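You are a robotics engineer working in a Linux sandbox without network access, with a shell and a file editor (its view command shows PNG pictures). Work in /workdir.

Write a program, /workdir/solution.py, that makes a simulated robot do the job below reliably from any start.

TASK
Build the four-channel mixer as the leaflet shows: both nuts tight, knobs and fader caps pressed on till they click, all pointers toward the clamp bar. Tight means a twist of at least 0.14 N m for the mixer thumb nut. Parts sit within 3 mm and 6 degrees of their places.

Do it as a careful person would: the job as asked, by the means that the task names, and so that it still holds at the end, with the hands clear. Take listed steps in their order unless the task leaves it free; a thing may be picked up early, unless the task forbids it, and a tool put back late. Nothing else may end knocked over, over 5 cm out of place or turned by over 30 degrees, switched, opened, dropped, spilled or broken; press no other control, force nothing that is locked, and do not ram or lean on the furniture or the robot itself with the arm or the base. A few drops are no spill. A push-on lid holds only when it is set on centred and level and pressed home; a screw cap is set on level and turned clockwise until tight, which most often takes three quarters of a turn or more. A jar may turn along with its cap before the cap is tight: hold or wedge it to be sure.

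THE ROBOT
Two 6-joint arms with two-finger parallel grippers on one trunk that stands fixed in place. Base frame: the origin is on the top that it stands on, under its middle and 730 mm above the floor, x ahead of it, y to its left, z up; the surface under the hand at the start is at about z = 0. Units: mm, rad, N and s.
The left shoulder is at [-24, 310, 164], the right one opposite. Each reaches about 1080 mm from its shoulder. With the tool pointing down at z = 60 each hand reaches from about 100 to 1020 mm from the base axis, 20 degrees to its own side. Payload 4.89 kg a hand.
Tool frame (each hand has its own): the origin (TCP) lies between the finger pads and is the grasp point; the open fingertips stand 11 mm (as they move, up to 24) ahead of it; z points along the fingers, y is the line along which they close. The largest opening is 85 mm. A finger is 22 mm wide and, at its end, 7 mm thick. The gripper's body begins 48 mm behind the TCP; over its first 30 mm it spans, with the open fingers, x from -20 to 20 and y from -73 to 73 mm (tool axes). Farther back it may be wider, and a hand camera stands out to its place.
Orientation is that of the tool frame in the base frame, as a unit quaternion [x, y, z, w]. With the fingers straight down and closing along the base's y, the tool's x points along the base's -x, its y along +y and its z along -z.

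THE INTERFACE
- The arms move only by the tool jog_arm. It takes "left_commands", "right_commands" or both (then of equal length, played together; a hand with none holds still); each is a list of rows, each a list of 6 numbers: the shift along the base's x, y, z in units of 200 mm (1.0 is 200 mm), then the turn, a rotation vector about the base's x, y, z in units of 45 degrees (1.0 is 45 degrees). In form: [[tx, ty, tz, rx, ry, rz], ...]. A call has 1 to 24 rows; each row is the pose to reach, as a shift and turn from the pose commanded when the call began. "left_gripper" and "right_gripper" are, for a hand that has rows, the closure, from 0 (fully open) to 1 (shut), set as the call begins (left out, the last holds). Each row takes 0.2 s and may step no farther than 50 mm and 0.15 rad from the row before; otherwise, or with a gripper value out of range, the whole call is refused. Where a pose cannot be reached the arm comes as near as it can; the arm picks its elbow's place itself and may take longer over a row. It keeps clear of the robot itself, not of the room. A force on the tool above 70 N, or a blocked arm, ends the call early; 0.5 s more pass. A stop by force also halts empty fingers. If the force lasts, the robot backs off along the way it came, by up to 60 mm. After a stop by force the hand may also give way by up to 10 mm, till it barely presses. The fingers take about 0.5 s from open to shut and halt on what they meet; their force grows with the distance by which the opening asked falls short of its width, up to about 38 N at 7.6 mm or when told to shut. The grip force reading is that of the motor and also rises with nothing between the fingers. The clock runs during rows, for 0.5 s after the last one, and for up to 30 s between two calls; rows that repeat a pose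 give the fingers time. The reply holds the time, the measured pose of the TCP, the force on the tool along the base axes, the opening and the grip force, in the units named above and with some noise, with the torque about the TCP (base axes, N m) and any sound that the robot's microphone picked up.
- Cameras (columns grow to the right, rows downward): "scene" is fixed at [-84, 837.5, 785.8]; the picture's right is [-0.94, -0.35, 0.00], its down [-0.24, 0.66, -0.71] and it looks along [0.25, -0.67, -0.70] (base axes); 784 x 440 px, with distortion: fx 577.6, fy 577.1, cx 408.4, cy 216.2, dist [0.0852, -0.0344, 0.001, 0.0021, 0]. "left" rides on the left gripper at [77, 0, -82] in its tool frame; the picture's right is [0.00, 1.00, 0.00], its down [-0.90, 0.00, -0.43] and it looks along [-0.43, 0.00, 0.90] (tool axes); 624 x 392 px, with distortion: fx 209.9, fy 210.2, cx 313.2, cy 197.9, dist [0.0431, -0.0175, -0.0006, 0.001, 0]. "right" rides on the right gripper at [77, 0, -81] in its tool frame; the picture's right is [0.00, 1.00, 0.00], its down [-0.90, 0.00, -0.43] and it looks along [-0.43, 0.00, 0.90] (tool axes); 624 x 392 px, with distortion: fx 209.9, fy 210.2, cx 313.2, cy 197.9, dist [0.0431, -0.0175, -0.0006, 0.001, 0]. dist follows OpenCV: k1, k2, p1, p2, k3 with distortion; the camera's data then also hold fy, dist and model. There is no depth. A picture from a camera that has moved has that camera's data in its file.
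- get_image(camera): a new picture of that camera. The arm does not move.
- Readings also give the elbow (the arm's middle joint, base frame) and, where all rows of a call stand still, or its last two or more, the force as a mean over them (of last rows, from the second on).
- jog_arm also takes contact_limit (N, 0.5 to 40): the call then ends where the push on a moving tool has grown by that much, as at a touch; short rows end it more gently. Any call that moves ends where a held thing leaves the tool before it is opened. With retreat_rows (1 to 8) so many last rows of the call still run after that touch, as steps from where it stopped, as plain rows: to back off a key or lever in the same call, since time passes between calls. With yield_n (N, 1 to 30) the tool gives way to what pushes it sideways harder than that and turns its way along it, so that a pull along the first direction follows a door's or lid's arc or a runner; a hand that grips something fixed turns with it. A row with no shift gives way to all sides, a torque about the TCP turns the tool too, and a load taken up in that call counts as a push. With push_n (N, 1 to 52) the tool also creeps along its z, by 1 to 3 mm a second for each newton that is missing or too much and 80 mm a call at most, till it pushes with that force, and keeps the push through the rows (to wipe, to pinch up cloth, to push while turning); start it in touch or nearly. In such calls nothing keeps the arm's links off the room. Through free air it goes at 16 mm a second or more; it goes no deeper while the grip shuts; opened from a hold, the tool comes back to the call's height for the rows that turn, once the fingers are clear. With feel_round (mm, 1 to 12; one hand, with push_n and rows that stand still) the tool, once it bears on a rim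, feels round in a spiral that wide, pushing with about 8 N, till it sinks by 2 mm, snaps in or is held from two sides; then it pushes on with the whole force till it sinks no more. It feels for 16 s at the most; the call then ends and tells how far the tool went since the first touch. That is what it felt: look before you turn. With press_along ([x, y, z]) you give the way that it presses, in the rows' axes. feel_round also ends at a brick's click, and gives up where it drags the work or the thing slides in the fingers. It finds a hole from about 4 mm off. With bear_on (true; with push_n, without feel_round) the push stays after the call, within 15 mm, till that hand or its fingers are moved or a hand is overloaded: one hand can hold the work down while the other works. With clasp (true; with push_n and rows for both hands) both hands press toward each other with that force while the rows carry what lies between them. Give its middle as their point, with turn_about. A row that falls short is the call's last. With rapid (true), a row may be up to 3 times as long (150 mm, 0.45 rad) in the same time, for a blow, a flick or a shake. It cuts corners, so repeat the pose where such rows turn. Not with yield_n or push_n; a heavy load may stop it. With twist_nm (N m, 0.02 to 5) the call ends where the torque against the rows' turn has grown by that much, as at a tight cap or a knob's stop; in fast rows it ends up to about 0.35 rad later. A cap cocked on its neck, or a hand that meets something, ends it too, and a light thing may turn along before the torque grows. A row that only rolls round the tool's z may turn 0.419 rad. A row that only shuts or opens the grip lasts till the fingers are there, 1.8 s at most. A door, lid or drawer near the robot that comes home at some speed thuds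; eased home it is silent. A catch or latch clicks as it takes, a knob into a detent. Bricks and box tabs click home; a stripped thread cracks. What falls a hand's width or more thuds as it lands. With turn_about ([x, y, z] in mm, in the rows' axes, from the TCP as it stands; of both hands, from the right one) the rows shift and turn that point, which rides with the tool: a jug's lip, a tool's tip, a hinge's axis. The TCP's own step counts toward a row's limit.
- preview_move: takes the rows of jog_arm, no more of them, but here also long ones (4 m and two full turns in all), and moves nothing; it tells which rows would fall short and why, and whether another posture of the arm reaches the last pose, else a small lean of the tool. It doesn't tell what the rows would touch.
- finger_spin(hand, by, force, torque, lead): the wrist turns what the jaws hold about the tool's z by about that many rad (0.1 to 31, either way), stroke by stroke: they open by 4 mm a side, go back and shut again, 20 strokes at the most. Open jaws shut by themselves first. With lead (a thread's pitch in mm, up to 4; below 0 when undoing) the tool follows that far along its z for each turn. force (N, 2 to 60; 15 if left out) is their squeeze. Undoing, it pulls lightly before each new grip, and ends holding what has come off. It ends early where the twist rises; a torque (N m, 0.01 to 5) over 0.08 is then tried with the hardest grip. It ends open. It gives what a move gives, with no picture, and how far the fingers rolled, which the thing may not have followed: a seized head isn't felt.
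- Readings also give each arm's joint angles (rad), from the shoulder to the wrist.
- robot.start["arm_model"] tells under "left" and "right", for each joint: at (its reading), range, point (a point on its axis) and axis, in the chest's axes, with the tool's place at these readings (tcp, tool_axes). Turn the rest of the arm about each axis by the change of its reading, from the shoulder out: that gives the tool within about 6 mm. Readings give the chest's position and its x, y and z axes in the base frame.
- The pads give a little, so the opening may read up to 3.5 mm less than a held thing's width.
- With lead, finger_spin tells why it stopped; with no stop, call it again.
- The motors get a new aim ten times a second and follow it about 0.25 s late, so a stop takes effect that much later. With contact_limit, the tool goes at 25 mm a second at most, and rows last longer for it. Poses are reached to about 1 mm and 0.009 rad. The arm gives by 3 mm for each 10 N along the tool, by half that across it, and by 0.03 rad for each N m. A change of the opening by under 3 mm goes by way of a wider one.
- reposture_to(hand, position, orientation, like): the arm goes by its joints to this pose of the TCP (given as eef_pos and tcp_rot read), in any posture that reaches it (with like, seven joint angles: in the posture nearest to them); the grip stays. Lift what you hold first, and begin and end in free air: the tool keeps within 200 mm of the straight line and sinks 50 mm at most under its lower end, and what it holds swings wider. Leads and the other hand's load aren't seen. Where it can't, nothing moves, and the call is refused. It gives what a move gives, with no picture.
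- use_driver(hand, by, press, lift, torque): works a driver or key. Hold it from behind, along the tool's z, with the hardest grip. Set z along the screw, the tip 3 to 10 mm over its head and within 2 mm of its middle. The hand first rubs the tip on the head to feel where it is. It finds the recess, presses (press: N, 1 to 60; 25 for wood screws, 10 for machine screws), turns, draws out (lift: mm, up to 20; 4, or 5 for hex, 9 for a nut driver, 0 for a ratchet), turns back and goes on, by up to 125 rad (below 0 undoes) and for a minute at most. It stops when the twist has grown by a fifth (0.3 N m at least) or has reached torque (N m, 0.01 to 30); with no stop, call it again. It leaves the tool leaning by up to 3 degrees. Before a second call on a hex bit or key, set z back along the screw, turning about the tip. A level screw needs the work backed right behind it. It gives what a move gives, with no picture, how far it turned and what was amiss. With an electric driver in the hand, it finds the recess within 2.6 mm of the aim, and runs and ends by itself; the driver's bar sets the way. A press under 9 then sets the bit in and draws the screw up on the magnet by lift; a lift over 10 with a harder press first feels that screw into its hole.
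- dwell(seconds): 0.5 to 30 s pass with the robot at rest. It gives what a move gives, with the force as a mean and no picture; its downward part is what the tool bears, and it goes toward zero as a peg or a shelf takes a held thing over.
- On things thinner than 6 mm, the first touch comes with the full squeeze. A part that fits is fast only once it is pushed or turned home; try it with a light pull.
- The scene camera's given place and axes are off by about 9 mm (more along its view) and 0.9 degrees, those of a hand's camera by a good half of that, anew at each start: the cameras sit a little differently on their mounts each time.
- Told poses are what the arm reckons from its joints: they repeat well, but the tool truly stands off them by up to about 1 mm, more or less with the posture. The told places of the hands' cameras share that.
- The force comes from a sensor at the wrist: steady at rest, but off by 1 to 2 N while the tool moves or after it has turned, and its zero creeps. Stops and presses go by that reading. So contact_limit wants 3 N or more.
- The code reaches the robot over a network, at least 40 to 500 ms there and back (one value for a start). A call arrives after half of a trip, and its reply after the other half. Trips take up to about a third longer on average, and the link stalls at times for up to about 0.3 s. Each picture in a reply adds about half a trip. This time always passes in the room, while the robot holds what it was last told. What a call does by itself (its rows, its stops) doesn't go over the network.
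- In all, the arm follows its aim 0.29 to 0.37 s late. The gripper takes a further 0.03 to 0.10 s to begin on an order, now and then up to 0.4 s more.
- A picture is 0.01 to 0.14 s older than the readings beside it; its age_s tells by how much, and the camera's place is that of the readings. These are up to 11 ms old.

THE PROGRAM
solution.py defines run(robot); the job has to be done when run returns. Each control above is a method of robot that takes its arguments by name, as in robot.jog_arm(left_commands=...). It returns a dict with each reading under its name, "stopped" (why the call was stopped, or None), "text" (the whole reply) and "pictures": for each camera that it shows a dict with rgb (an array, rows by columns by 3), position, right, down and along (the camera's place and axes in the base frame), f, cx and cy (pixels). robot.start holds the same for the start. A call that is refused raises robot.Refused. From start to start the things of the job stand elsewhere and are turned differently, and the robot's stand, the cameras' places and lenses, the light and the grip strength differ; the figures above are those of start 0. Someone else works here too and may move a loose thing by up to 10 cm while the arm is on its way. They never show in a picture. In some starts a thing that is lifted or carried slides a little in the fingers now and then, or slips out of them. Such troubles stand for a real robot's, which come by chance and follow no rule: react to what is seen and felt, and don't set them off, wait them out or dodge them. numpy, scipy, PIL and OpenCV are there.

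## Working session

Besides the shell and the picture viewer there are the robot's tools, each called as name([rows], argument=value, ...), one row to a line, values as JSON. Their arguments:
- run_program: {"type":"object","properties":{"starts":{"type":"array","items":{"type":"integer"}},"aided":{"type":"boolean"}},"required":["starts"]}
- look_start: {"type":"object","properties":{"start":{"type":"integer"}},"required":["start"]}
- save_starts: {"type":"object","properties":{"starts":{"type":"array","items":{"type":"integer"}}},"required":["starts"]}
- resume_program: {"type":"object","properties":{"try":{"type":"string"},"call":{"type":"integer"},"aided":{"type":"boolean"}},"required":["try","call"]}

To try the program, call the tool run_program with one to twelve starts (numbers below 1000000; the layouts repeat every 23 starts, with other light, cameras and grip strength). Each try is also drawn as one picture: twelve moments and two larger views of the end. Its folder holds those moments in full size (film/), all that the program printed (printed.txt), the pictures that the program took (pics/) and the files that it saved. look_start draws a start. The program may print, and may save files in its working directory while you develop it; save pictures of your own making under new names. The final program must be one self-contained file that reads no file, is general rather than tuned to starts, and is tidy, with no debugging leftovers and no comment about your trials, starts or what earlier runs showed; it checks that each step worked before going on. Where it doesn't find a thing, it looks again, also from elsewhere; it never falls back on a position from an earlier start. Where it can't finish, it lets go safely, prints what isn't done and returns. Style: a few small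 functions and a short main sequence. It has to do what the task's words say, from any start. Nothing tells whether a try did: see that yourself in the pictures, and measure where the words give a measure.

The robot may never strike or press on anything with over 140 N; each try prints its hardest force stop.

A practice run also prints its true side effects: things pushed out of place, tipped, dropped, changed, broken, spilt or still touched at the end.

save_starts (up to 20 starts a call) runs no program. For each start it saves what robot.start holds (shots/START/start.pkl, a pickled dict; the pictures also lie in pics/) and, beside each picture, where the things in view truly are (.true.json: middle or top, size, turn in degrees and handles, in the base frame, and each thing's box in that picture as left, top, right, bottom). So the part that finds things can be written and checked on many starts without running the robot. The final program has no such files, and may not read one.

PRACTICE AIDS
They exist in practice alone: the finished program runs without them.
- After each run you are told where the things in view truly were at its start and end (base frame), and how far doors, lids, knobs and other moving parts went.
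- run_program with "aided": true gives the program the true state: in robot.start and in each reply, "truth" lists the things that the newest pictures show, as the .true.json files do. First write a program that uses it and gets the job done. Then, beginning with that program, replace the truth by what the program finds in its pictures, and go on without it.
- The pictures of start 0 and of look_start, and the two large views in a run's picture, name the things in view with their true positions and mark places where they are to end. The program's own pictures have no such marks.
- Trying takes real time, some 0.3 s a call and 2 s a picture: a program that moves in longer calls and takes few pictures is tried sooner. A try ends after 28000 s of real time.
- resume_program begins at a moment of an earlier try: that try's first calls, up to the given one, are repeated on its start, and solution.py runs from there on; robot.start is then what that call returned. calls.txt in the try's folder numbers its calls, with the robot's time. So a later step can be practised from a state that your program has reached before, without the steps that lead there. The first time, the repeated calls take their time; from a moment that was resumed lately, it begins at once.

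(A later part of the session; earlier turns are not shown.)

```bash
cd /workdir && ls && wc -l src/*.py && cat src/00_head.py src/10_geom.py src/20_shapes.py
```

```text
dev
pics
runs
shots
solution.py
src
src_v1
start0
tools
view
   17 src/00_head.py
   56 src/10_geom.py
  129 src/20_shapes.py
  193 src/30_vision.py
   84 src/40_arm.py
   60 src/50_kinds.py
  186 src/60_scene.py
  139 src/70_motion.py
  144 src/75_plan.py
  374 src/80_work.py
 1382 total
"""Builds the four-channel mixer: strips, clamp bar, nuts, knobs, fader caps.

Parts are found with the hand cameras by fitting the edges of simple solid models.
Poses are 4 x 4 matrices in the base frame; units are mm, rad and N.
"""
from collections import Counter, namedtuple
from contextlib import suppress
from copy import copy
from functools import cached_property, lru_cache
from itertools import chain, islice, permutations, product

import cv2
import numpy as np
from numpy import pi, radians
from numpy.linalg import inv, norm
from scipy.spatial.transform import Rotation


# ---------------------------------------------------------------- poses

def shift(x=0.0, y=0.0, z=0.0):
    pose = np.eye(4)
    pose[:3, 3] = x, y, z
    return pose


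def turn(x=0.0, y=0.0, z=0.0):
    pose = np.eye(4)
    pose[:3, :3] = cv2.Rodrigues(np.array([x, y, z], float))[0]
    return pose


def at(pose):
    return pose[..., :3, 3]


def rotvec(pose):
    return Rotation.from_matrix(pose[..., :3, :3]).as_rotvec()


def apply(poses, points):
    return points @ np.swapaxes(poses[..., :3, :3], -1, -2) + poses[..., None, :3, 3]


def unit(vectors):
    return vectors / (norm(vectors, axis=-1, keepdims=True) + 1e-9)


def dot(a, b):
    return np.einsum("...i,...i", a, b)


def wrap(angle):
    return (angle + pi) % (2 * pi) - pi


def close(a, b, length, angle):
    return norm(at(a) - at(b)) < length and norm(rotvec(a @ inv(b))) < angle


def tilt(pose):
    """Rotation vector that takes the vertical to the pose's z axis."""
    x, y, z = pose[:3, 2]
    return np.arctan2(np.hypot(x, y), z) * unit(np.array([-y, x, 0]))


def heading(pose):
    level = turn(*-tilt(pose)) @ pose
    return np.arctan2(level[1, 0], level[0, 0])


DOWN = turn(y=pi)


# ---------------------------------------------------------------- shapes

Block = namedtuple("Block", "centre half colour sides taper", defaults=(4, 1))  # an upright box or drum; if flat, a print


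def box(x0, x1, y0, y1, z0, z1, colour=None):
    low, high = np.array([x0, y0, z0]), np.array([x1, y1, z1])
    return Block((low + high) / 2, abs(high - low) / 2, colour)


def drum(x, y, radius, z0, z1, colour=None, sides=24, taper=1):
    return box(x - radius, x + radius, y - radius, y + radius, z0, z1, colour)._replace(sides=sides, taper=taper)


def distance(block, points):
    """Signed distance of points from a block."""
    local = points - block.centre
    over = abs(local) - block.half
    if block.sides > 4:
        over = np.stack([np.hypot(local[..., 0], local[..., 1]) - block.half[0], over[..., 2]], -1)
    return norm(np.maximum(over, 0), axis=-1) + np.minimum(over.max(-1), 0)


def outline(block):
    """Corners of a block's ground plan, anticlockwise, about its centre."""
    angles = (np.arange(block.sides) + 0.5) * 2 * pi / block.sides
    return np.c_[np.cos(angles), np.sin(angles), 0 * angles] * block.half * (2 ** 0.5 if block.sides == 4 else 1)


def block_edges(block):
    """Each edge as: start, end, the normals of its two faces, the way out of the block."""
    ring, up = outline(block), np.array([0, 0, 1.0])
    foot, top = block.centre - block.half * up + ring, block.centre + block.half * up + ring * block.taper
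    walls = unit(np.cross(ring - np.roll(ring, 1, 0), up))
    for i, wall in enumerate(walls):
        if block.half[2] == 0:
            facing = up if block.centre[2] > -4 else -up
            yield top[i - 1], top[i], facing, facing, wall
        else:
            yield top[i - 1], top[i], up, wall, wall + up
            yield foot[i - 1], foot[i], -up, wall, wall - up
            yield foot[i - 1], top[i - 1], walls[i - 1], wall, wall + walls[i - 1]


class Shape:
    """Blocks, and points along their edges for matching against pictures; no edge counts for more than the longest length."""

    def __init__(self, blocks, spacing, longest=np.inf):
        self.blocks = blocks
        self.solids = [b for b in blocks if b.half[2] > 0]
        self.corners = np.vstack([b.centre + outline(b) + [0, 0, s * b.half[2]] for b in self.solids for s in (-1, 1)])
        rows, weights = [], []
        for block in (b for b in blocks if b.colour):
            for a, b, *rest in block_edges(block):
                count = max(1, round(norm(b - a) / spacing))
                rows += [(a + (b - a) * (i + 0.5) / count, (b - a) / count, *rest, TINTS[block.colour]) for i in range(count)]
                weights += [min(1, longest / norm(b - a))] * count
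        self.points, self.steps, self.face_a, self.face_b, self.outward, self.tints = np.array(rows).transpose(1, 0, 2)
        bend = dot(self.face_a, self.face_b)
        self.smooth, self.printed = abs(bend - 0.85) < 0.14, bend > 0.99
        self.weights = np.array(weights) * (1 + self.printed)

    def showing(self, eyes):
        """Which edge points face these eyes, and which of them bound their block in the picture."""
        a, b = (eyes @ face.T > dot(face, self.points) for face in (self.face_a, self.face_b))
        return (a ^ b) | (a & ~self.smooth), (a ^ b) | self.printed


def hidden(solids, eye, points):
    """Which points lie behind one of the solids; a solid is a pose and blocks."""
    covered = np.zeros(len(points), bool)
    for pose, blocks in solids:
        local = apply(inv(pose), np.r_[[eye], points])
        rays = local[0] - local[1:] + 1e-9
        for block in blocks:
            start, half = local[1:] - block.centre, block.half * ((0.93, 0.93, 1) if block.sides > 4 else 1) - 0.1
            ends = np.stack([(-half - start) / rays, (half - start) / rays])
            enter, leave = ends.min(0), ends.max(0)
            if block.sides > 4:
                a, b = dot(rays[:, :2], rays[:, :2]), dot(rays[:, :2], start[:, :2])
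                root = np.sqrt(np.maximum(b * b - a * (dot(start[:, :2], start[:, :2]) - half[0] ** 2), 0))
                enter[:, :2], leave[:, :2] = ((-b - root) / a)[:, None], ((root - b) / a)[:, None]
            covered |= np.maximum(enter.max(1), 0) < np.minimum(leave.min(1), 1)
    return covered


# How each colour differs from what lies round it, as weights on the logarithms of red, green and blue.
TINTS = {"red": (1, -1, 0), "yellow": (0, 1, -1), "green": (-1, 1, 0), "blue": (-1, 0, 1), "brass": (0, 1, -1),
         "white": (0.4, 0.3, 0.3), "dark": (-0.4, -0.4, -0.2), "any": (0, 0, 0)}
CHANNELS = {"red": 57, "yellow": 19, "green": -19, "blue": -57}
STUDS = [(60, -96.5), (60, 96.5)]
SHAFTS, FADER, FACE = (32, -1), -36, 54
PITCH, THREAD = 0.8, 43  # of the studs: mm a turn, and rad that run a nut down with some to spare

# The case, from its middle at the height of the strips' faces; x points to the back.
CASE_FRAME = ([box(-74, 74, -77.5, 77.5, -45, -3)] + [box(-74, 74, s * 77.5, s * 111, -45, 0) for s in (-1, 1)]
              + [box(-73.5, -67.6, y - 16, y + 16, -3, -3, colour) for colour, y in CHANNELS.items()])
SLOTS = {colour: box(-52.4, 52.4, y - 15.5, y + 15.5, -3, -3, "dark") for colour, y in CHANNELS.items()}


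def strip_blocks(colour):
    """A channel strip, from the middle of its face."""
    return ([box(-67, 67, -18.5, 18.5, -3, 0, "any"), box(-52, 52, -15, 15, -34, -3, "any"), box(-65, -57, -7, 7, 0, 18, colour),
             box(-67, -53, -18.5, 18.5, 0, 0, colour), box(49.5, 67, -18.5, 18.5, 0, 0, colour), box(-51.5, -21, -1.4, 1.4, 0, 0, "dark"),
             box(FADER - 3, FADER + 3, -1, 1, 0, 9)]
            + [block for x in SHAFTS for block in (drum(x, 0, 8, 0, 0, colour, 16), drum(x, 0, 3, 0, 10))])


def knob_blocks(colour):
    return [drum(0, 0, 8, -8.5, 8.2, colour, taper=0.94), drum(0, 0, 3.3, -8.5, -8.5, "dark", 12),
            box(0.7, 7.5, -0.85, 0.85, 8.7, 8.7, "dark" if colour == "yellow" else "white")]


BAR_BLOCKS = [box(-7.85, 7.85, -110, 110, -5, 5, "any")] + [drum(0, y, 3.5, z, z, "dark", 12) for _, y in STUDS for z in (-5, 5)]
NUT_BLOCKS = [drum(0, 0, 10.9, -3, 7, "brass"), drum(0, 0, 5.5, -7, -3, "any")] + [drum(0, 0, 2.7, z, z, "dark", 12) for z in (-7, 7)]
CAP_BLOCKS = [box(-9.8, 9.8, -5.8, 5.8, -7, 7, "any"), box(-0.7, 0.7, -5.8, 5.8, 7, 7, "dark"), box(-3, 3, -1.2, 1.2, -7, -7, "dark")]
CASE_HULL = [box(-76, 76, -112, 112, -45, 0)] + [drum(x, y, 2.5, 0, 17) for x, y in STUDS]
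SHUT_PADS = [box(-8.7, 8.7, s * 0.5, s * 6, -11.7, 24.3, "any") for s in (-1, 1)]

# The workplace, in the bench frame: origin on the table under the board's middle, x toward the wall.
TABLE, BOARD = box(-350, 222, -600, 600, -40, 0), box(-101, 101, -400, 400, 0, 9, "any")
ROOM = [(shift(), [TABLE, BOARD, box(222, 400, -560, 900, -40, 2000), drum(190, -462, 16, 160, 2000),
                   box(-60, 400, 598, 900, -40, 2000), box(178, 222, 45, 478, 0, 300)]),
        (shift(111) @ turn(y=radians(13)), [box(0, 60, 45, 478, 0, 312)])]
# The robot's own fixed parts: the mast, its bracket and the arms' feet.
TRUNK = [(shift(), [drum(0, 0, 50, 0, 80), box(-110, 82, -24, 24, 80, 122), drum(60, 420, 76, 0, 100), drum(60, -420, 76, 0, 100)]),
         (shift(z=110) @ turn(y=-0.13), [drum(0, 0, 28, 0, 800)])]
```

```bash
cd /workdir && cat src/30_vision.py src/40_arm.py
```

```text
# ---------------------------------------------------------------- vision

def nudge(change):
    return shift(*change[:3]) @ turn(*change[3:6])


# Where the hand cameras are said to sit in their tool frames.
CAMERAS = {side: shift(76.9, 0, z) @ turn(y=radians(-25.49)) @ turn(z=pi / 2) for side, z in (("left", -81.8), ("right", -81.0))}


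class View:
    """One picture of a hand camera."""

    def __init__(self, picture, side, mount, gap):
        self.told = shift(*picture["position"])
        self.told[:3, :3] = Rotation.from_matrix(np.c_[picture["right"], picture["down"], picture["along"]]).as_matrix()
        self.lens = np.array([[picture["f"], 0, picture["cx"]], [0, picture["fy"], picture["cy"]], [0, 0, 1]])
        self.distortion = np.array(picture["dist"], float)
        self.rgb = cv2.GaussianBlur(np.float32(picture["rgb"]), (0, 0), 0.6)
        self.logs = np.log(self.rgb + 8)
        dx, dy = self.slopes = [cv2.Scharr(self.logs, -1, k, 1 - k) / 32 for k in (1, 0)]
        xx, xy, yy = (cv2.GaussianBlur(dot(a, b), (0, 0), 1.3) for a, b in ((dx, dx), (dx, dy), (dy, dy)))
        self.grain = np.dstack([yy - xx, -2 * xy]) / (xx + yy + 0.006)[..., None]  # the edges' direction, as a doubled angle
        self.tool, self.gap, self.covers = self.told @ inv(CAMERAS[side]), gap, []
        self.correct(mount)

    def correct(self, mount):
        """Applies the camera's mounting error and masks the fingers."""
        self.pose = self.told @ mount
        self.free = np.ones(self.rgb.shape[:2], np.float32)
        for corners in finger_hulls(self.gap):
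            cv2.fillConvexPoly(self.free, cv2.convexHull(np.int32(self.pixels(apply(inv(self.pose) @ self.tool, corners)))), 0)

    def pixels(self, points):
        """Where points in the camera's frame show."""
        k1, k2, p1, p2, _ = self.distortion
        a, b = np.moveaxis(points[..., :2] / np.maximum(points[..., 2:], 1), -1, 0)
        r = np.minimum(a * a + b * b, 3.6)
        grow = 1 + k1 * r + k2 * r * r
        u, v = a * grow + 2 * p1 * a * b + p2 * (r + 2 * a * a), b * grow + p1 * (r + 2 * b * b) + 2 * p2 * a * b
        return np.stack([u * self.lens[0, 0] + self.lens[0, 2], v * self.lens[1, 1] + self.lens[1, 2]], -1)

    def rays(self, pixels):
        flat = cv2.undistortPoints(np.float64(pixels).reshape(-1, 1, 2), self.lens, self.distortion)[:, 0]
        return unit(np.c_[flat, np.ones(len(flat))] @ self.pose[:3, :3].T)

    def among(self, solids):
        """The same view, allowing for what these solids hide."""
        view = copy(self)
        view.covers = solids
        return view

    def shows(self, point):
        local = apply(inv(self.pose), point[None])
        inside = local[0, 2] > 0.5 * norm(local[0, :2]) and sample(self.free, self.pixels(local)[None])[0, 0] > 0.99
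        return inside and not hidden(self.covers, at(self.pose), point[None])[0]

    def rate(self, shape, poses):
        """Roughly, for many poses at once: the length of edge that the picture bears out, and the length in view."""
        relative = np.float32(inv(self.pose) @ poses)
        showing, bounding = shape.showing(at(inv(relative)))
        here, ahead = (self.pixels(apply(relative, np.float32(shape.points + s * shape.steps))) for s in (0, 1))
        u, v = np.moveaxis(ahead - here, -1, 0)
        length, grain = np.hypot(u, v) + 1e-6, sample(self.grain, here)
        normals = np.cross(shape.steps, shape.outward)
        sense = np.sign(at(inv(relative)) @ normals.T - dot(normals, shape.points))
        drop = sense * (u * dot(sample(self.slopes[1], here), shape.tints) - v * dot(sample(self.slopes[0], here), shape.tints)) / length
        borne = (grain[..., 0] * (u * u - v * v) + grain[..., 1] * 2 * u * v) / length
        borne *= np.where(bounding & shape.tints.any(1), np.clip(drop / 0.04, 0, 1), 1)
        weight = showing * sample(self.free, here) * shape.weights
        return (weight * borne).sum(1), (weight * length).sum(1)

    @cached_property
    def plan(self):
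        """A 2 mm grid over the table, where it shows in the picture, and whether it does."""
        grid = np.dstack([*np.meshgrid(np.arange(-90, 600, 2.0), at(self.pose)[1] + np.arange(-400, 400, 2.0)), np.full((400, 345), 10)])
        local = apply(inv(self.pose), grid)
        pixels = np.float32(self.pixels(local))
        return grid, pixels, (sample(self.free, pixels) > 0.99) & (local[..., 2] > 1)

    @lru_cache(16)
    def spots(self, colour):
        """Strength and ray of each roundish patch of this colour that has about the size of a knob, or if dark of a hole."""
        (grid, pixels, seen), size = self.plan, 6 if colour == "dark" else 16
        level = cv2.remap(likeness(self.logs, colour), pixels, None, cv2.INTER_LINEAR, borderMode=cv2.BORDER_REPLICATE)
        level = cv2.GaussianBlur(level, (0, 0), size / 5)
        xx, xy, yy = (cv2.Sobel(level, -1, 2 - k, k) for k in range(3))
        level = -((xx + yy) / 2 + np.hypot((xx - yy) / 2, xy)) * (size / 6) ** 2 * seen
        peaks = (level == cv2.dilate(level, np.ones((7, 7)))) & (level > 0.08)
        return list(zip(level[peaks], unit(grid[peaks] - at(self.pose))))

    def match(self, shape, relative, reach):
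        """Pairs the visible edge points with the picture's edges within reach (pixels) across them."""
        pose = self.pose @ relative
        keep, bounding = shape.showing(at(inv(relative)))
        keep &= sample(self.free, self.pixels(apply(relative, shape.points))[None])[0] > 0.99
        keep[keep] = ~hidden([(pose, shape.solids)] + self.covers, at(self.pose), apply(pose, shape.points[keep]))
        if keep.sum() < 4:
            return None
        points = shape.points[keep]
        here, ahead, outside = self.pixels(apply(relative, points + 0.1 * np.stack([0 * points, shape.steps[keep], shape.outward[keep]])))
        along = unit(ahead - here)
        across = along[:, ::-1] * [1, -1]
        across *= np.sign(dot(across, outside - here))[:, None]
        offsets = np.arange(-reach - 1.5, reach + 1.6, 0.5)
        line = here[:, None] + offsets[:, None] * across[:, None]
        left, middle, right = (sample(self.rgb, line + s * along[:, None]) for s in (-0.7, 0, 0.7))
        profile = (left + middle + right) / 3
        slope = norm(profile[:, 2:] - profile[:, :-2], axis=2)
        before, peak, after = slope[:, 1:-3], slope[:, 2:-2], slope[:, 3:-1]
        tints = (shape.tints * bounding[:, None])[keep][:, None]
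        drop = dot(np.log((profile[:, :-6] + 8) / (profile[:, 6:] + 8)), tints) - 0.04 * tints.any(2)
        askew = norm(right - left, axis=2)[:, 3:-3]
        strength = peak ** 2 / (peak ** 2 + askew ** 2 + (2 + 0.025 * norm(profile[:, 3:-3], axis=2)) ** 2)
        strength *= (peak > before) & (peak >= after) & (drop >= 0)
        pick = np.arange(len(points)), (strength * np.exp(-(offsets[3:-3] / reach) ** 2)).argmax(1)
        offset = (offsets[3:-3] + np.clip(0.25 * (after - before) / (abs(2 * peak - before - after) + 1e-6), -0.25, 0.25))[pick]
        return Match(points, here + offset[:, None] * across, across, strength[pick], 10 * norm(ahead - here, axis=1) * shape.weights[keep], offset)


Match = namedtuple("Match", "points found across strength length offset")


def sample(image, pixels):
    return cv2.remap(image, np.float32(pixels), None, cv2.INTER_LINEAR)


def likeness(logs, colour):
    """How well logarithmic colours pass for the named one."""
    r, g, b = np.moveaxis(logs, -1, 0)
    if colour in ("white", "dark"):
        return np.minimum(r, b) if colour == "white" else -g
    lead = {"red": r - np.maximum(g, b) - abs(g - b) - 0.2, "green": g - np.maximum(r, b) - 0.05, "blue": b - np.maximum(r, g) - 0.1}
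    return np.maximum(lead.get(colour, np.minimum(r, g) - b - 0.15), 0)


def adjust(terms, spread, reaches, change=None):
    """The change, expected within spread, that lays shapes on the pictures' edges.

    Each term is a view, a shape and a function of the view and the change that gives the shape's pose in the camera's frame.
    """
    spread = np.array(spread, float)
    change = np.zeros(len(spread)) if change is None else change
    for reach in reaches:
        pairs = [(view, match, place) for view, shape, place in terms if (match := view.match(shape, place(view, change), reach))]
        if not pairs:
            break

        def misses(trial):
            return np.concatenate([dot(m.found - v.pixels(apply(place(v, trial), m.points)), m.across) for v, m, place in pairs])

        miss, step = misses(change), 0 * change
        slopes = np.array([miss - misses(change + small) for small in np.eye(len(change)) * 1e-4]).T / 1e-4
        trust = np.concatenate([m.strength * np.minimum(m.length, 3) for _, m, _ in pairs])
        for scale in (reach, reach / 2, reach / 4):
            weighted = slopes.T * trust / (1 + ((miss - slopes @ step) / scale) ** 2)
            step = np.linalg.solve(weighted @ slopes + np.diag(spread ** -2), weighted @ miss - change / spread ** 2)
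        change = change + step
    return change


def agreement(shape, pose, views):
    """The share of the shape's visible edges that the pictures show, and their length in pixels."""
    matches = [match for view in views if (match := view.match(shape, inv(view.pose) @ pose, 2))]
    length = sum(m.length.sum() for m in matches)
    return sum((m.length * m.strength * np.exp(-(m.offset / 1.3) ** 2)).sum() for m in matches) / (length + 20), length



def rating(shape, poses, views):
    borne, length = np.sum([view.rate(shape, poses) for view in views], 0)
    return borne / (length + 0.5 * length.max() + 20)


def climb(shape, pose, views, spread, axes=np.eye(4)):
    """Random search near a pose, within spread along and about the axes, for one that the pictures bear out better."""
    random = np.random.default_rng(0)
    for scale in (1, 0.7, 0.5, 0.3):
        changes = (random.normal(size=(40 * np.count_nonzero(spread), 6)) * spread * scale).reshape(-1, 2, 3) @ axes[:3, :3].T
        poses = np.repeat(pose[None], len(changes) + 1, 0)
        poses[1:, :3, 3] += changes[:, 0]
        poses[1:, :3, :3] = Rotation.from_rotvec(changes[:, 1]).as_matrix() @ pose[:3, :3]
        pose = poses[rating(shape, poses, views).argmax()]
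    return pose


def fit(shape, pose, views, spread, axes=np.eye(4)):
    """The pose near the given one, within spread along and about the axes, that matches the pictures."""
    centred = shift(*at(pose) - at(axes)) @ axes
    rest = inv(centred) @ pose
    terms = [(view, shape, lambda v, change: inv(v.pose) @ centred @ nudge(change) @ rest) for view in views]
    return centred @ nudge(adjust(terms, np.add(spread, 1e-4), (4, 3, 2, 2))) @ rest

# ---------------------------------------------------------------- arm geometry

UPPER_ARM, FOREARM, SHOULDER_OFFSET, WRIST_OFFSET, WRIST_LINK, HAND = 425, 392, 138, 134, 100, 242


def tip_reach(gap):
    """How far the fingertips stand ahead of the TCP at this opening."""
    return 11 + 57.15 * (np.sqrt(1 - (gap / 114.3 - 0.088) ** 2) - 0.755)


def finger_points(gap):
    """Points on the fingers' surfaces, as balls (x, y, z, radius) in the tool frame."""
    tip = tip_reach(gap)
    return np.array([(x, side * (gap / 2 + out), tip - back, 0) for side in (-1, 1) for x in (-11, -4, 4, 11)
                     for out, back in ((0, 0), (7, 0), (10, 10), (13, 20), (15, 32))])


def finger_hulls(gap):
    """Corner points of the pads and of the finger links, which hide what is behind them from the hand's camera."""
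    tip, inner = tip_reach(gap), gap / 2
    pad = [(11.5, inner - 0.5, tip + 1), (11.5, inner + 9, tip + 1), (11.5, inner - 0.5, tip - 40), (11.5, inner + 15, tip - 25)]
    link = [(21, inner + 1, tip - 38), (21, inner + 15, tip - 37), (15, inner + 32, tip - 45), (12, 72, -62), (21, 6, -62)]
    return [np.array([(a * x, side * y, z) for x, y, z in part for a in (-1, 1)]) for part in (pad, link) for side in (-1, 1)]


def hand_balls(gap):
    """Balls round the finger links, the gripper's body and the camera."""
    tip = tip_reach(gap)
    half = [(gap / 2 + 10, tip - 46, 14), (gap / 2 + 21, tip - 53, 12), (gap / 4 + 36, tip / 2 - 64, 16), (50, -72, 18), (14, -80, 30)]
    body = [(0, 0, -z, 40) for z in (110, 140, 170)] + [(0, 0, -z, 44) for z in (205, 240, 260)]
    return np.array([(0, s * y, z, r) for y, z, r in half for s in (-1, 1)] + body + [(84, 0, -95, 27), (52, 0, -108, 16)])


def posture(foot, poses):
    """For each tool pose: balls round the arm's near links, round its wrist, and about how many mm the joints have to spare."""
    side, up, axis = -np.sign(foot[1]), np.array([0, 0, 1.0]), poses[:, :3, 2]
    wrist = at(poses) - HAND * axis - foot
    span = np.hypot(wrist[:, 0], wrist[:, 1])
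    azimuth = np.arctan2(wrist[:, 1], wrist[:, 0]) - side * np.arcsin(np.minimum(WRIST_OFFSET / span, 1))
    ahead = np.c_[np.cos(azimuth), np.sin(azimuth), 0 * azimuth]
    left = np.cross(up, ahead)
    link, inward = unit(np.cross(axis, left)), side * left
    joint = wrist - WRIST_LINK * link - WRIST_OFFSET * inward
    length = norm(joint, axis=1)
    bend = np.arccos(np.clip((UPPER_ARM ** 2 + length ** 2 - FOREARM ** 2) / (2 * UPPER_ARM * length), -1, 1))
    rise = np.arctan2(joint[:, 2], dot(joint, ahead)) + bend
    elbow = UPPER_ARM * (np.cos(rise)[:, None] * ahead + np.sin(rise)[:, None] * up)
    roll = np.arccos(np.clip(-dot(poses[:, :3, 0], link), -1, 1))
    spare = np.min([span - WRIST_OFFSET - 40, length - 160, 790 - length, 200 * (radians(169) - roll), 300 * (0.92 - abs(dot(axis, left)))], 0)

    def beads(a, b, radius, count):
        return [np.c_[foot + a + (b - a) * f, np.full(len(poses), radius)] for f in np.linspace(0, 1, count)]

    out = SHOULDER_OFFSET * inward
    near = beads(0 * out, out, 64, 4) + beads(out, elbow + out, 54, 9) + beads(elbow + out, elbow, 62, 3) + beads(elbow, 0.8 * joint + 0.2 * elbow, 44, 6)
    far = beads(joint, wrist - WRIST_LINK * link, 47, 4) + beads(wrist - 1.15 * WRIST_LINK * link, wrist - 50 * link, 45, 2)
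    return np.stack(near, 1), np.stack(far, 1), spare


def carried(poses, balls):
    return np.concatenate([apply(poses, balls[:, :3]), np.broadcast_to(balls[:, 3:], (len(poses), len(balls), 1))], 2)


def room_between(a, b):
    """Least gap between two sets of balls, per pose."""
    squared = dot(a[..., :3], a[..., :3])[:, :, None] + dot(b[..., :3], b[..., :3])[:, None] - 2 * a[..., :3] @ np.swapaxes(b[..., :3], 1, 2)
    return (np.sqrt(abs(squared)) - a[:, :, None, 3] - b[:, None, :, 3]).min((1, 2))


def room_around(balls, solids):
    """Least gap between balls and solids, per pose, up to 50 mm."""
    least = np.full(len(balls), 50.0)
    for pose, blocks in solids if len(balls) else []:
        local = apply(inv(pose), balls[..., :3])
        low, high = (local - balls[..., 3:]).min((0, 1)), (local + balls[..., 3:]).max((0, 1))
        for block in blocks:
            if (np.maximum(low - block.centre, block.centre - high) - block.half).max() < 50:
                least = np.minimum(least, (distance(block, local) - balls[..., 3]).min(1))
    return least


def as_balls(points, radius=0):
    return np.c_[points, np.full(len(points), radius)]
```

```bash
cd /workdir && cat src/50_kinds.py src/60_scene.py
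```

```text
# ---------------------------------------------------------------- the parts

# A place to grip a part: the fingers close along the frame's y, and their tips go by depth past its origin, or up to spare less.
# Handles that cost nothing serve for building the part in.
Handle = namedtuple("Handle", "frame width depth spare cost")
# A way to lie: the turns that it allows, how freely a pose is fitted, and by how much it must beat lying upright.
Rest = namedtuple("Rest", "turns spread handicap")
Step = namedtuple("Step", "kind place")


class Kind:
    """A sort of part. Anchors are its patches of colour; from rise above its place it is lowered, and let go at drop."""

    def __init__(self, name, blocks, colour, anchors, tipped, leaning, handles, rise, drop=0, symmetry=1):
        self.name, self.colour, self.anchors, self.handles, self.rise, self.drop = name, colour, np.array(anchors, float), handles, rise, drop
        self.radius, self.round, self.long = max(blocks[0].half), blocks[0].sides > 4, max(blocks[0].half) > 20
        self.shape, self.sketch = Shape(blocks, 1 + self.radius / 60, 45), Shape(blocks, 2.5 + self.radius / 14, 45)
        self.balls = as_balls(self.sketch.points[~self.sketch.printed][::1 + 3 * self.round])
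        self.twins = np.array(spins(symmetry))
        self.level = np.array([2.5, 2.5, 0, 0, 0, 2.5 / self.radius])
        free = self.level + np.r_[0, 0, 2.5, [min(0.2, 400 / self.radius ** 2)] * 2, 0]
        self.rests = [Rest(np.array([yaw @ attitude for attitude in group for yaw in spins(int(16 + self.radius))]), spread, handicap)
                      for groups, spread, handicap in (([[np.eye(4)]], self.level, 0), (tipped, self.level, 0.03), (leaning, free, 0.05))
                      for group in groups] + [Rest(np.empty((0, 4, 4)), free, 0.1)] * int(self.long)  # a long part may lie anyhow


def spins(count, phase=0.0):
    return [turn(z=2 * pi * (k + phase) / count) for k in range(count)]


def rolled(*angles, faces=(np.eye(4),)):
    return [turn(x=angle) @ face for angle in angles for face in faces]


QUARTER, ENDWAYS, KNOB_FLATS = turn(z=pi / 2), turn(x=pi / 2), spins(8, 0.5)
STRIPS = {colour: Kind(f"{colour} strip", strip_blocks(colour), colour, [(32, 0, 0), (-1, 0, 0), (-61, 0, 9)],
                       tipped=[rolled(1.46, -1.46)], leaning=[rolled(0.1, -0.1, faces=[QUARTER]), rolled(0.33, -0.33)],
                       handles=[Handle(shift(x), 37, 5.5, 1.5, abs(x) / 25) for x in (0, -20, 20, -40, 40)]
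                       + [Handle(shift(-61, 0, 9) @ QUARTER, 8, 2, 4.5, 3), Handle(shift(-18, 0, -17) @ ENDWAYS, 34, 4, 4.5, 3)],
                       rise=43, drop=6) for colour in CHANNELS}
BAR = Kind("clamp bar", BAR_BLOCKS, "dark", [(0, y, 5) for _, y in STUDS], tipped=[], leaning=[rolled(0.06, -0.06)],
           handles=[Handle(shift(y=y) @ QUARTER, 16, 2.5, 3, abs(y) / 25) for y in (0, -25, 25, -50, 50)], rise=28, symmetry=2)
NUT = Kind("thumb nut", NUT_BLOCKS, "yellow", [(0, 0, 2)],
           tipped=[rolled(pi / 2, faces=spins(12)[:6]), rolled(pi)], leaning=[rolled(0.3), rolled(0.8)],
           handles=[Handle(flat, 21.3, 3, 4.5, 0) for flat in spins(12)[:6]] + [Handle(ENDWAYS, 14, 4, 4.5, 1)], rise=19, symmetry=36)
KNOBS = {colour: Kind(f"{colour} knob", knob_blocks(colour), colour, [(0, 0, 0)],
                      tipped=[rolled(pi / 2, faces=KNOB_FLATS), rolled(pi)], leaning=[rolled(0.6, faces=KNOB_FLATS)],
                      handles=[Handle(flat, 15.2, 2, 4.5, 0) for flat in KNOB_FLATS[:4]] + [Handle(KNOB_FLATS[0] @ ENDWAYS, 17, 3, 4.5, 1)],
                      rise=20) for colour in CHANNELS}
CAP = Kind("fader cap", CAP_BLOCKS, "white", [(0, 0, 7), (0, 6, 0), (0, -6, 0)],
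           tipped=[rolled(pi / 2, -pi / 2), rolled(pi / 2, faces=[QUARTER]), rolled(pi)], leaning=[rolled(0.6) + rolled(0.45, faces=[QUARTER])],
           handles=[Handle(np.eye(4), 12, 2, 4.5, 0), Handle(QUARTER, 20, 2, 3, 0.3), Handle(ENDWAYS, 14, 2, 3, 1)], rise=19, symmetry=2)

# The leaflet's steps, with each part's place in the case's frame.
STEPS = ([Step(STRIPS[colour], shift(0, y)) for colour, y in CHANNELS.items()] + [Step(BAR, shift(STUDS[0][0], 0, 5))]
         + [Step(NUT, shift(x, y, 17)) for x, y in STUDS]
         + [Step(KNOBS[colour], shift(x, y, 9)) for colour, y in CHANNELS.items() for x in SHAFTS]
         + [Step(CAP, shift(FADER, y, 8)) for y in CHANNELS.values()])


# ---------------------------------------------------------------- finding the parts

SURE, LIKELY, GONE = 0.55, 0.35, 0.22  # shares of a part's edges that the pictures show
CLOSE = 230  # range of a close view


def on_ray(view, ray, heights):
    return at(view.pose) + np.outer(np.subtract(heights, at(view.pose)[2]), ray / ray[2])


def meets(view, ray, solids):
    return room_around(as_balls(on_ray(view, ray, np.arange(0, 110, 3)), 3)[None], solids)[0] < 0


def spans(kind, view, ray):
    """Poses of a long part, lying anyhow, that have one patch of colour on this ray and another on a second patch."""
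    eye, firsts, poses = at(view.pose), on_ray(view, ray, np.arange(8, 110, 7)), [np.empty((0, 4, 4))]
    others = sorted((spot for spot in view.spots(kind.colour) if 0.04 < norm(spot[1] - ray) < kind.radius / 90), key=lambda spot: -spot[0])
    for (a, b), (_, other), first, sign in product(permutations(kind.anchors, 2), others[:5], firsts, (1, -1)):
        nearest = eye + dot(first - eye, other) * other
        if (square := dot(b - a, b - a) - dot(nearest - first, nearest - first)) > -4 * norm(b - a):
            way = unit(nearest + sign * np.sqrt(max(square, 0)) * other - first)
            if abs(way[2]) < 0.75:
                along = turn(*unit(np.cross(b - a, way)) * np.arccos(dot(unit(b - a), way))) @ shift(*-a)
                poses.append([shift(*first) @ turn(*way * angle) @ along for angle in np.arange(24) * pi / 12])
    poses = np.concatenate(poses)
    return poses[(dot(eye - at(poses), poses[:, :3, 2]) > 0) & (apply(poses, kind.shape.corners)[..., 2] > -6).all(1)]


class Part:
    """A loose part, with the views that show it where it lies."""

    def __init__(self, kind, pose, rest=None, views=(), score=1.0):
        self.kind, self.pose, self.rest, self.views, self.score = kind, pose, rest or kind.rests[0], list(views), score
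        self.studied = False

    def refined(self):
        """The part as it fits its views best, whichever way it is turned."""
        kind, rest, views = self.kind, self.rest, self.views
        poses = np.r_[[self.pose], shift(*at(self.pose)) @ rest.turns]
        pose = fit(kind.shape, poses[rating(kind.sketch, poses, views).argmax()], views, rest.spread)
        return Part(kind, pose, rest, views, agreement(kind.shape, pose, views)[0] - rest.handicap)

    @property
    def solid(self):
        return self.pose, self.kind.shape.solids


class Scene:
    """What is known of the workplace."""

    def __init__(self):
        self.bench = self.case = None
        self.loose, self.built = [], []

    def fixtures(self):
        return TRUNK + ([] if self.bench is None else [(self.bench @ pose, blocks) for pose, blocks in ROOM] + [(self.case, CASE_HULL)])

    def mounted(self):
        return [Part(step.kind, self.case @ step.place) for step in self.built]

    def things(self, but=None, near=None):
        return [p.solid for p in self.loose + self.mounted() if p is not but and (near is None or norm(at(p.pose) - near) < 90 + p.kind.radius)]

    def solids(self, but=None, near=None):
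        return self.fixtures() + self.things(but, near)

    def floor(self, points):
        """Height of the table, the board or the case under each point."""
        height = np.full(points.shape[:-1], -999.0)
        for pose, block in ((self.bench, TABLE), (self.bench, BOARD), (self.case, CASE_HULL[0])):
            over = (abs(apply(inv(pose), points) - block.centre) < block.half)[..., :2].all(-1)
            height[over] = at(pose)[2] + block.centre[2] + block.half[2]
        return height

    def ground(self, kind, poses, beyond):
        """For each pose of a part: the heights of the floor so far beyond its corners."""
        return self.floor(apply(poses, kind.shape.corners + beyond * unit(kind.shape.corners)))

    def assembly(self, spacing=3):
        """The case with what has been built into it."""
        slots = [slot for colour, slot in SLOTS.items() if all(step.kind is not STRIPS[colour] for step in self.built)]
        parts = [block._replace(centre=block.centre + at(step.place)) for step in self.built for block in step.kind.shape.blocks]
        return Shape(CASE_FRAME + slots + parts, spacing)

    def follow_case(self, view, held=()):
        """Measures anew where the case stands; tells whether the view shows it."""
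        shape, views, spread = self.assembly(), [view.among(list(held))], np.array([3, 3, 0, 0, 0, 0.03])
        case = fit(shape, self.case, views, spread)
        if agreement(shape, case, views)[0] < SURE:
            case = fit(shape, climb(self.assembly(10), case, views, 3 * spread), views, spread)
        if agreement(shape, case, views)[0] < LIKELY:
            return False
        self.case = case
        return True

    def guesses(self, kind, rest, view, ray):
        """Poses that rest in this way, leaning only where the ground steps up, and have a patch of colour about on the ray."""
        random = np.random.default_rng(0)
        poses = np.repeat(rest.turns, max(len(kind.anchors), 200 // len(rest.turns)), 0)
        anchors = apply(poses, kind.anchors)[np.arange(len(poses)), np.arange(len(poses)) % len(kind.anchors)]
        corners = apply(poses, kind.shape.corners)
        lowest = corners[..., 2:] < corners[..., 2:].min(1, keepdims=True) + 0.5
        feet, kept = (corners * lowest).sum(1) / lowest.sum(1), []
        for height in (0, 9, FACE):
            poses[:, :3, 3] = on_ray(view, ray, height + (anchors - feet)[:, 2]) - anchors
            poses[:, :2, 3] += random.normal(0, 16 / kind.radius, (len(poses), 2))
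            borne = self.ground(kind, poses, 4).max(1) > height + 1 if rest.spread[3] and height < FACE else True
            kept.append(poses[borne & (abs(self.floor(at(poses) + feet) - height) < 3)])
        poses = np.concatenate(kept)
        return poses[room_around(as_balls(at(poses), 3)[:, None], self.solids(near=on_ray(view, ray, [20])[0])) > 0]

    def explain(self, kinds, view, ray, views):
        """The part that best accounts for a patch of colour on this ray, or None."""
        options, parts = [], []
        for kind in kinds:
            for rest in kind.rests:
                poses = self.guesses(kind, rest, view, ray) if len(rest.turns) else spans(kind, view, ray)
                if len(poses):
                    poses = poses[np.argsort(-rating(kind.sketch, poses, [view]))[:40]]
                    seen = self.witnesses(views, at(poses[0])) or [view]
                    ratings = rating(kind.sketch, poses, seen)
                    options.append((ratings.max() - rest.handicap / 2, kind, rest, poses[ratings.argmax()], seen))
        for promise, kind, rest, pose, seen in sorted(options, key=lambda option: -option[0])[:5]:
            if parts or promise > 0.11:
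                parts.append(Part(kind, climb(kind.sketch, pose, seen, rest.spread), rest, seen).refined())
        return max(parts, key=lambda part: part.score, default=None)

    def witnesses(self, views, point):
        """The three nearest views that show a point."""
        views = sorted(views, key=lambda view: norm(at(view.pose) - point))
        clear = (view for view in views if view.among(self.solids(near=point)).shows(point + [0, 0, 5]))
        return [view.among([(self.case, CASE_HULL[:1])] + self.things(near=point)) for view in islice(clear, 3)]

    def missing(self):
        return Counter(step.kind for step in STEPS) - Counter(item.kind for item in self.built + self.loose)

    def admit(self, part):
        if self.missing()[part.kind] and room_around(as_balls([at(part.pose)], 5)[None], self.things())[0] > 0:
            self.loose.append(part)

    def leads(self, views, colour):
        """Views and rays of the patches worth a closer look: strong ones first, those on the case or on other parts last."""
        found, busy = [], [(self.case, CASE_HULL[:1])] + self.things()
        for view in views:
            for strength, ray in view.spots(colour):
                low = on_ray(view, ray, [20])
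                if self.floor(low)[0] > -10 and not hidden(self.fixtures()[:-1], at(view.pose), low)[0]:
                    found.append((strength - 9 * meets(view, ray, busy), view, ray))
        return [lead[1:] for lead in sorted(found, key=lambda lead: -lead[0])]

    def search(self, views, earlier=(), enough=LIKELY):
        """Looks in these views for the parts whose places aren't known; earlier views help to tell how they lie."""
        for colour in ("blue", "green", "red", "yellow", "dark", "white"):
            doubtful = []
            for view, ray in self.leads(views, colour)[:150] if any(kind.colour == colour for kind in self.missing()) else []:
                known = self.loose + [part for part in self.mounted() if not part.kind.long] + [part for part in doubtful if part.score > 0.45]
                if not meets(view, ray, [part.solid for part in known if part.kind.colour == colour]):
                    if part := self.explain([kind for kind in self.missing() if kind.colour == colour], view, ray, [*views, *earlier]):
                        (self.admit if part.score > SURE else doubtful.append)(part)
            for part in sorted(doubtful, key=lambda part: -part.score):
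                if part.score > enough + 0.1 * (at(part.pose)[2] > FACE):
                    self.admit(part)

    def still_there(self, part, view):
        """How well a new view shows a part where it was; 1 if it doesn't show that place closely."""
        view, shape = view.among(self.solids(part, at(part.pose))), part.kind.shape
        if norm(at(view.pose) - at(part.pose)) > CLOSE + 30 or not view.shows(at(part.pose) + [0, 0, 5]):
            return 1
        return agreement(shape, fit(shape, part.pose, [view], part.kind.level), [view])[0]

    def review(self, view, part):
        """Checks the parts in a close view and measures the given one anew; gives it, or None if it is gone."""
        self.loose.remove(part)
        views = [view] + (part.views if self.still_there(part, view) > GONE else [])
        self.loose = [other for other in self.loose if self.still_there(other, view) > GONE]
        same = Part(part.kind, part.pose, part.rest, self.witnesses(views, at(part.pose)) or [view]).refined()
        found = self.explain([part.kind], view, unit(apply(part.pose, part.kind.anchors)[0] - at(view.pose)), views)
        found = found if found and found.score > same.score + 0.02 else same
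        if found.score > LIKELY:
            found.studied = part.studied and len(views) > 1
            self.admit(found)
        self.search([view], enough=0.45)
        return found if found in self.loose else None
```

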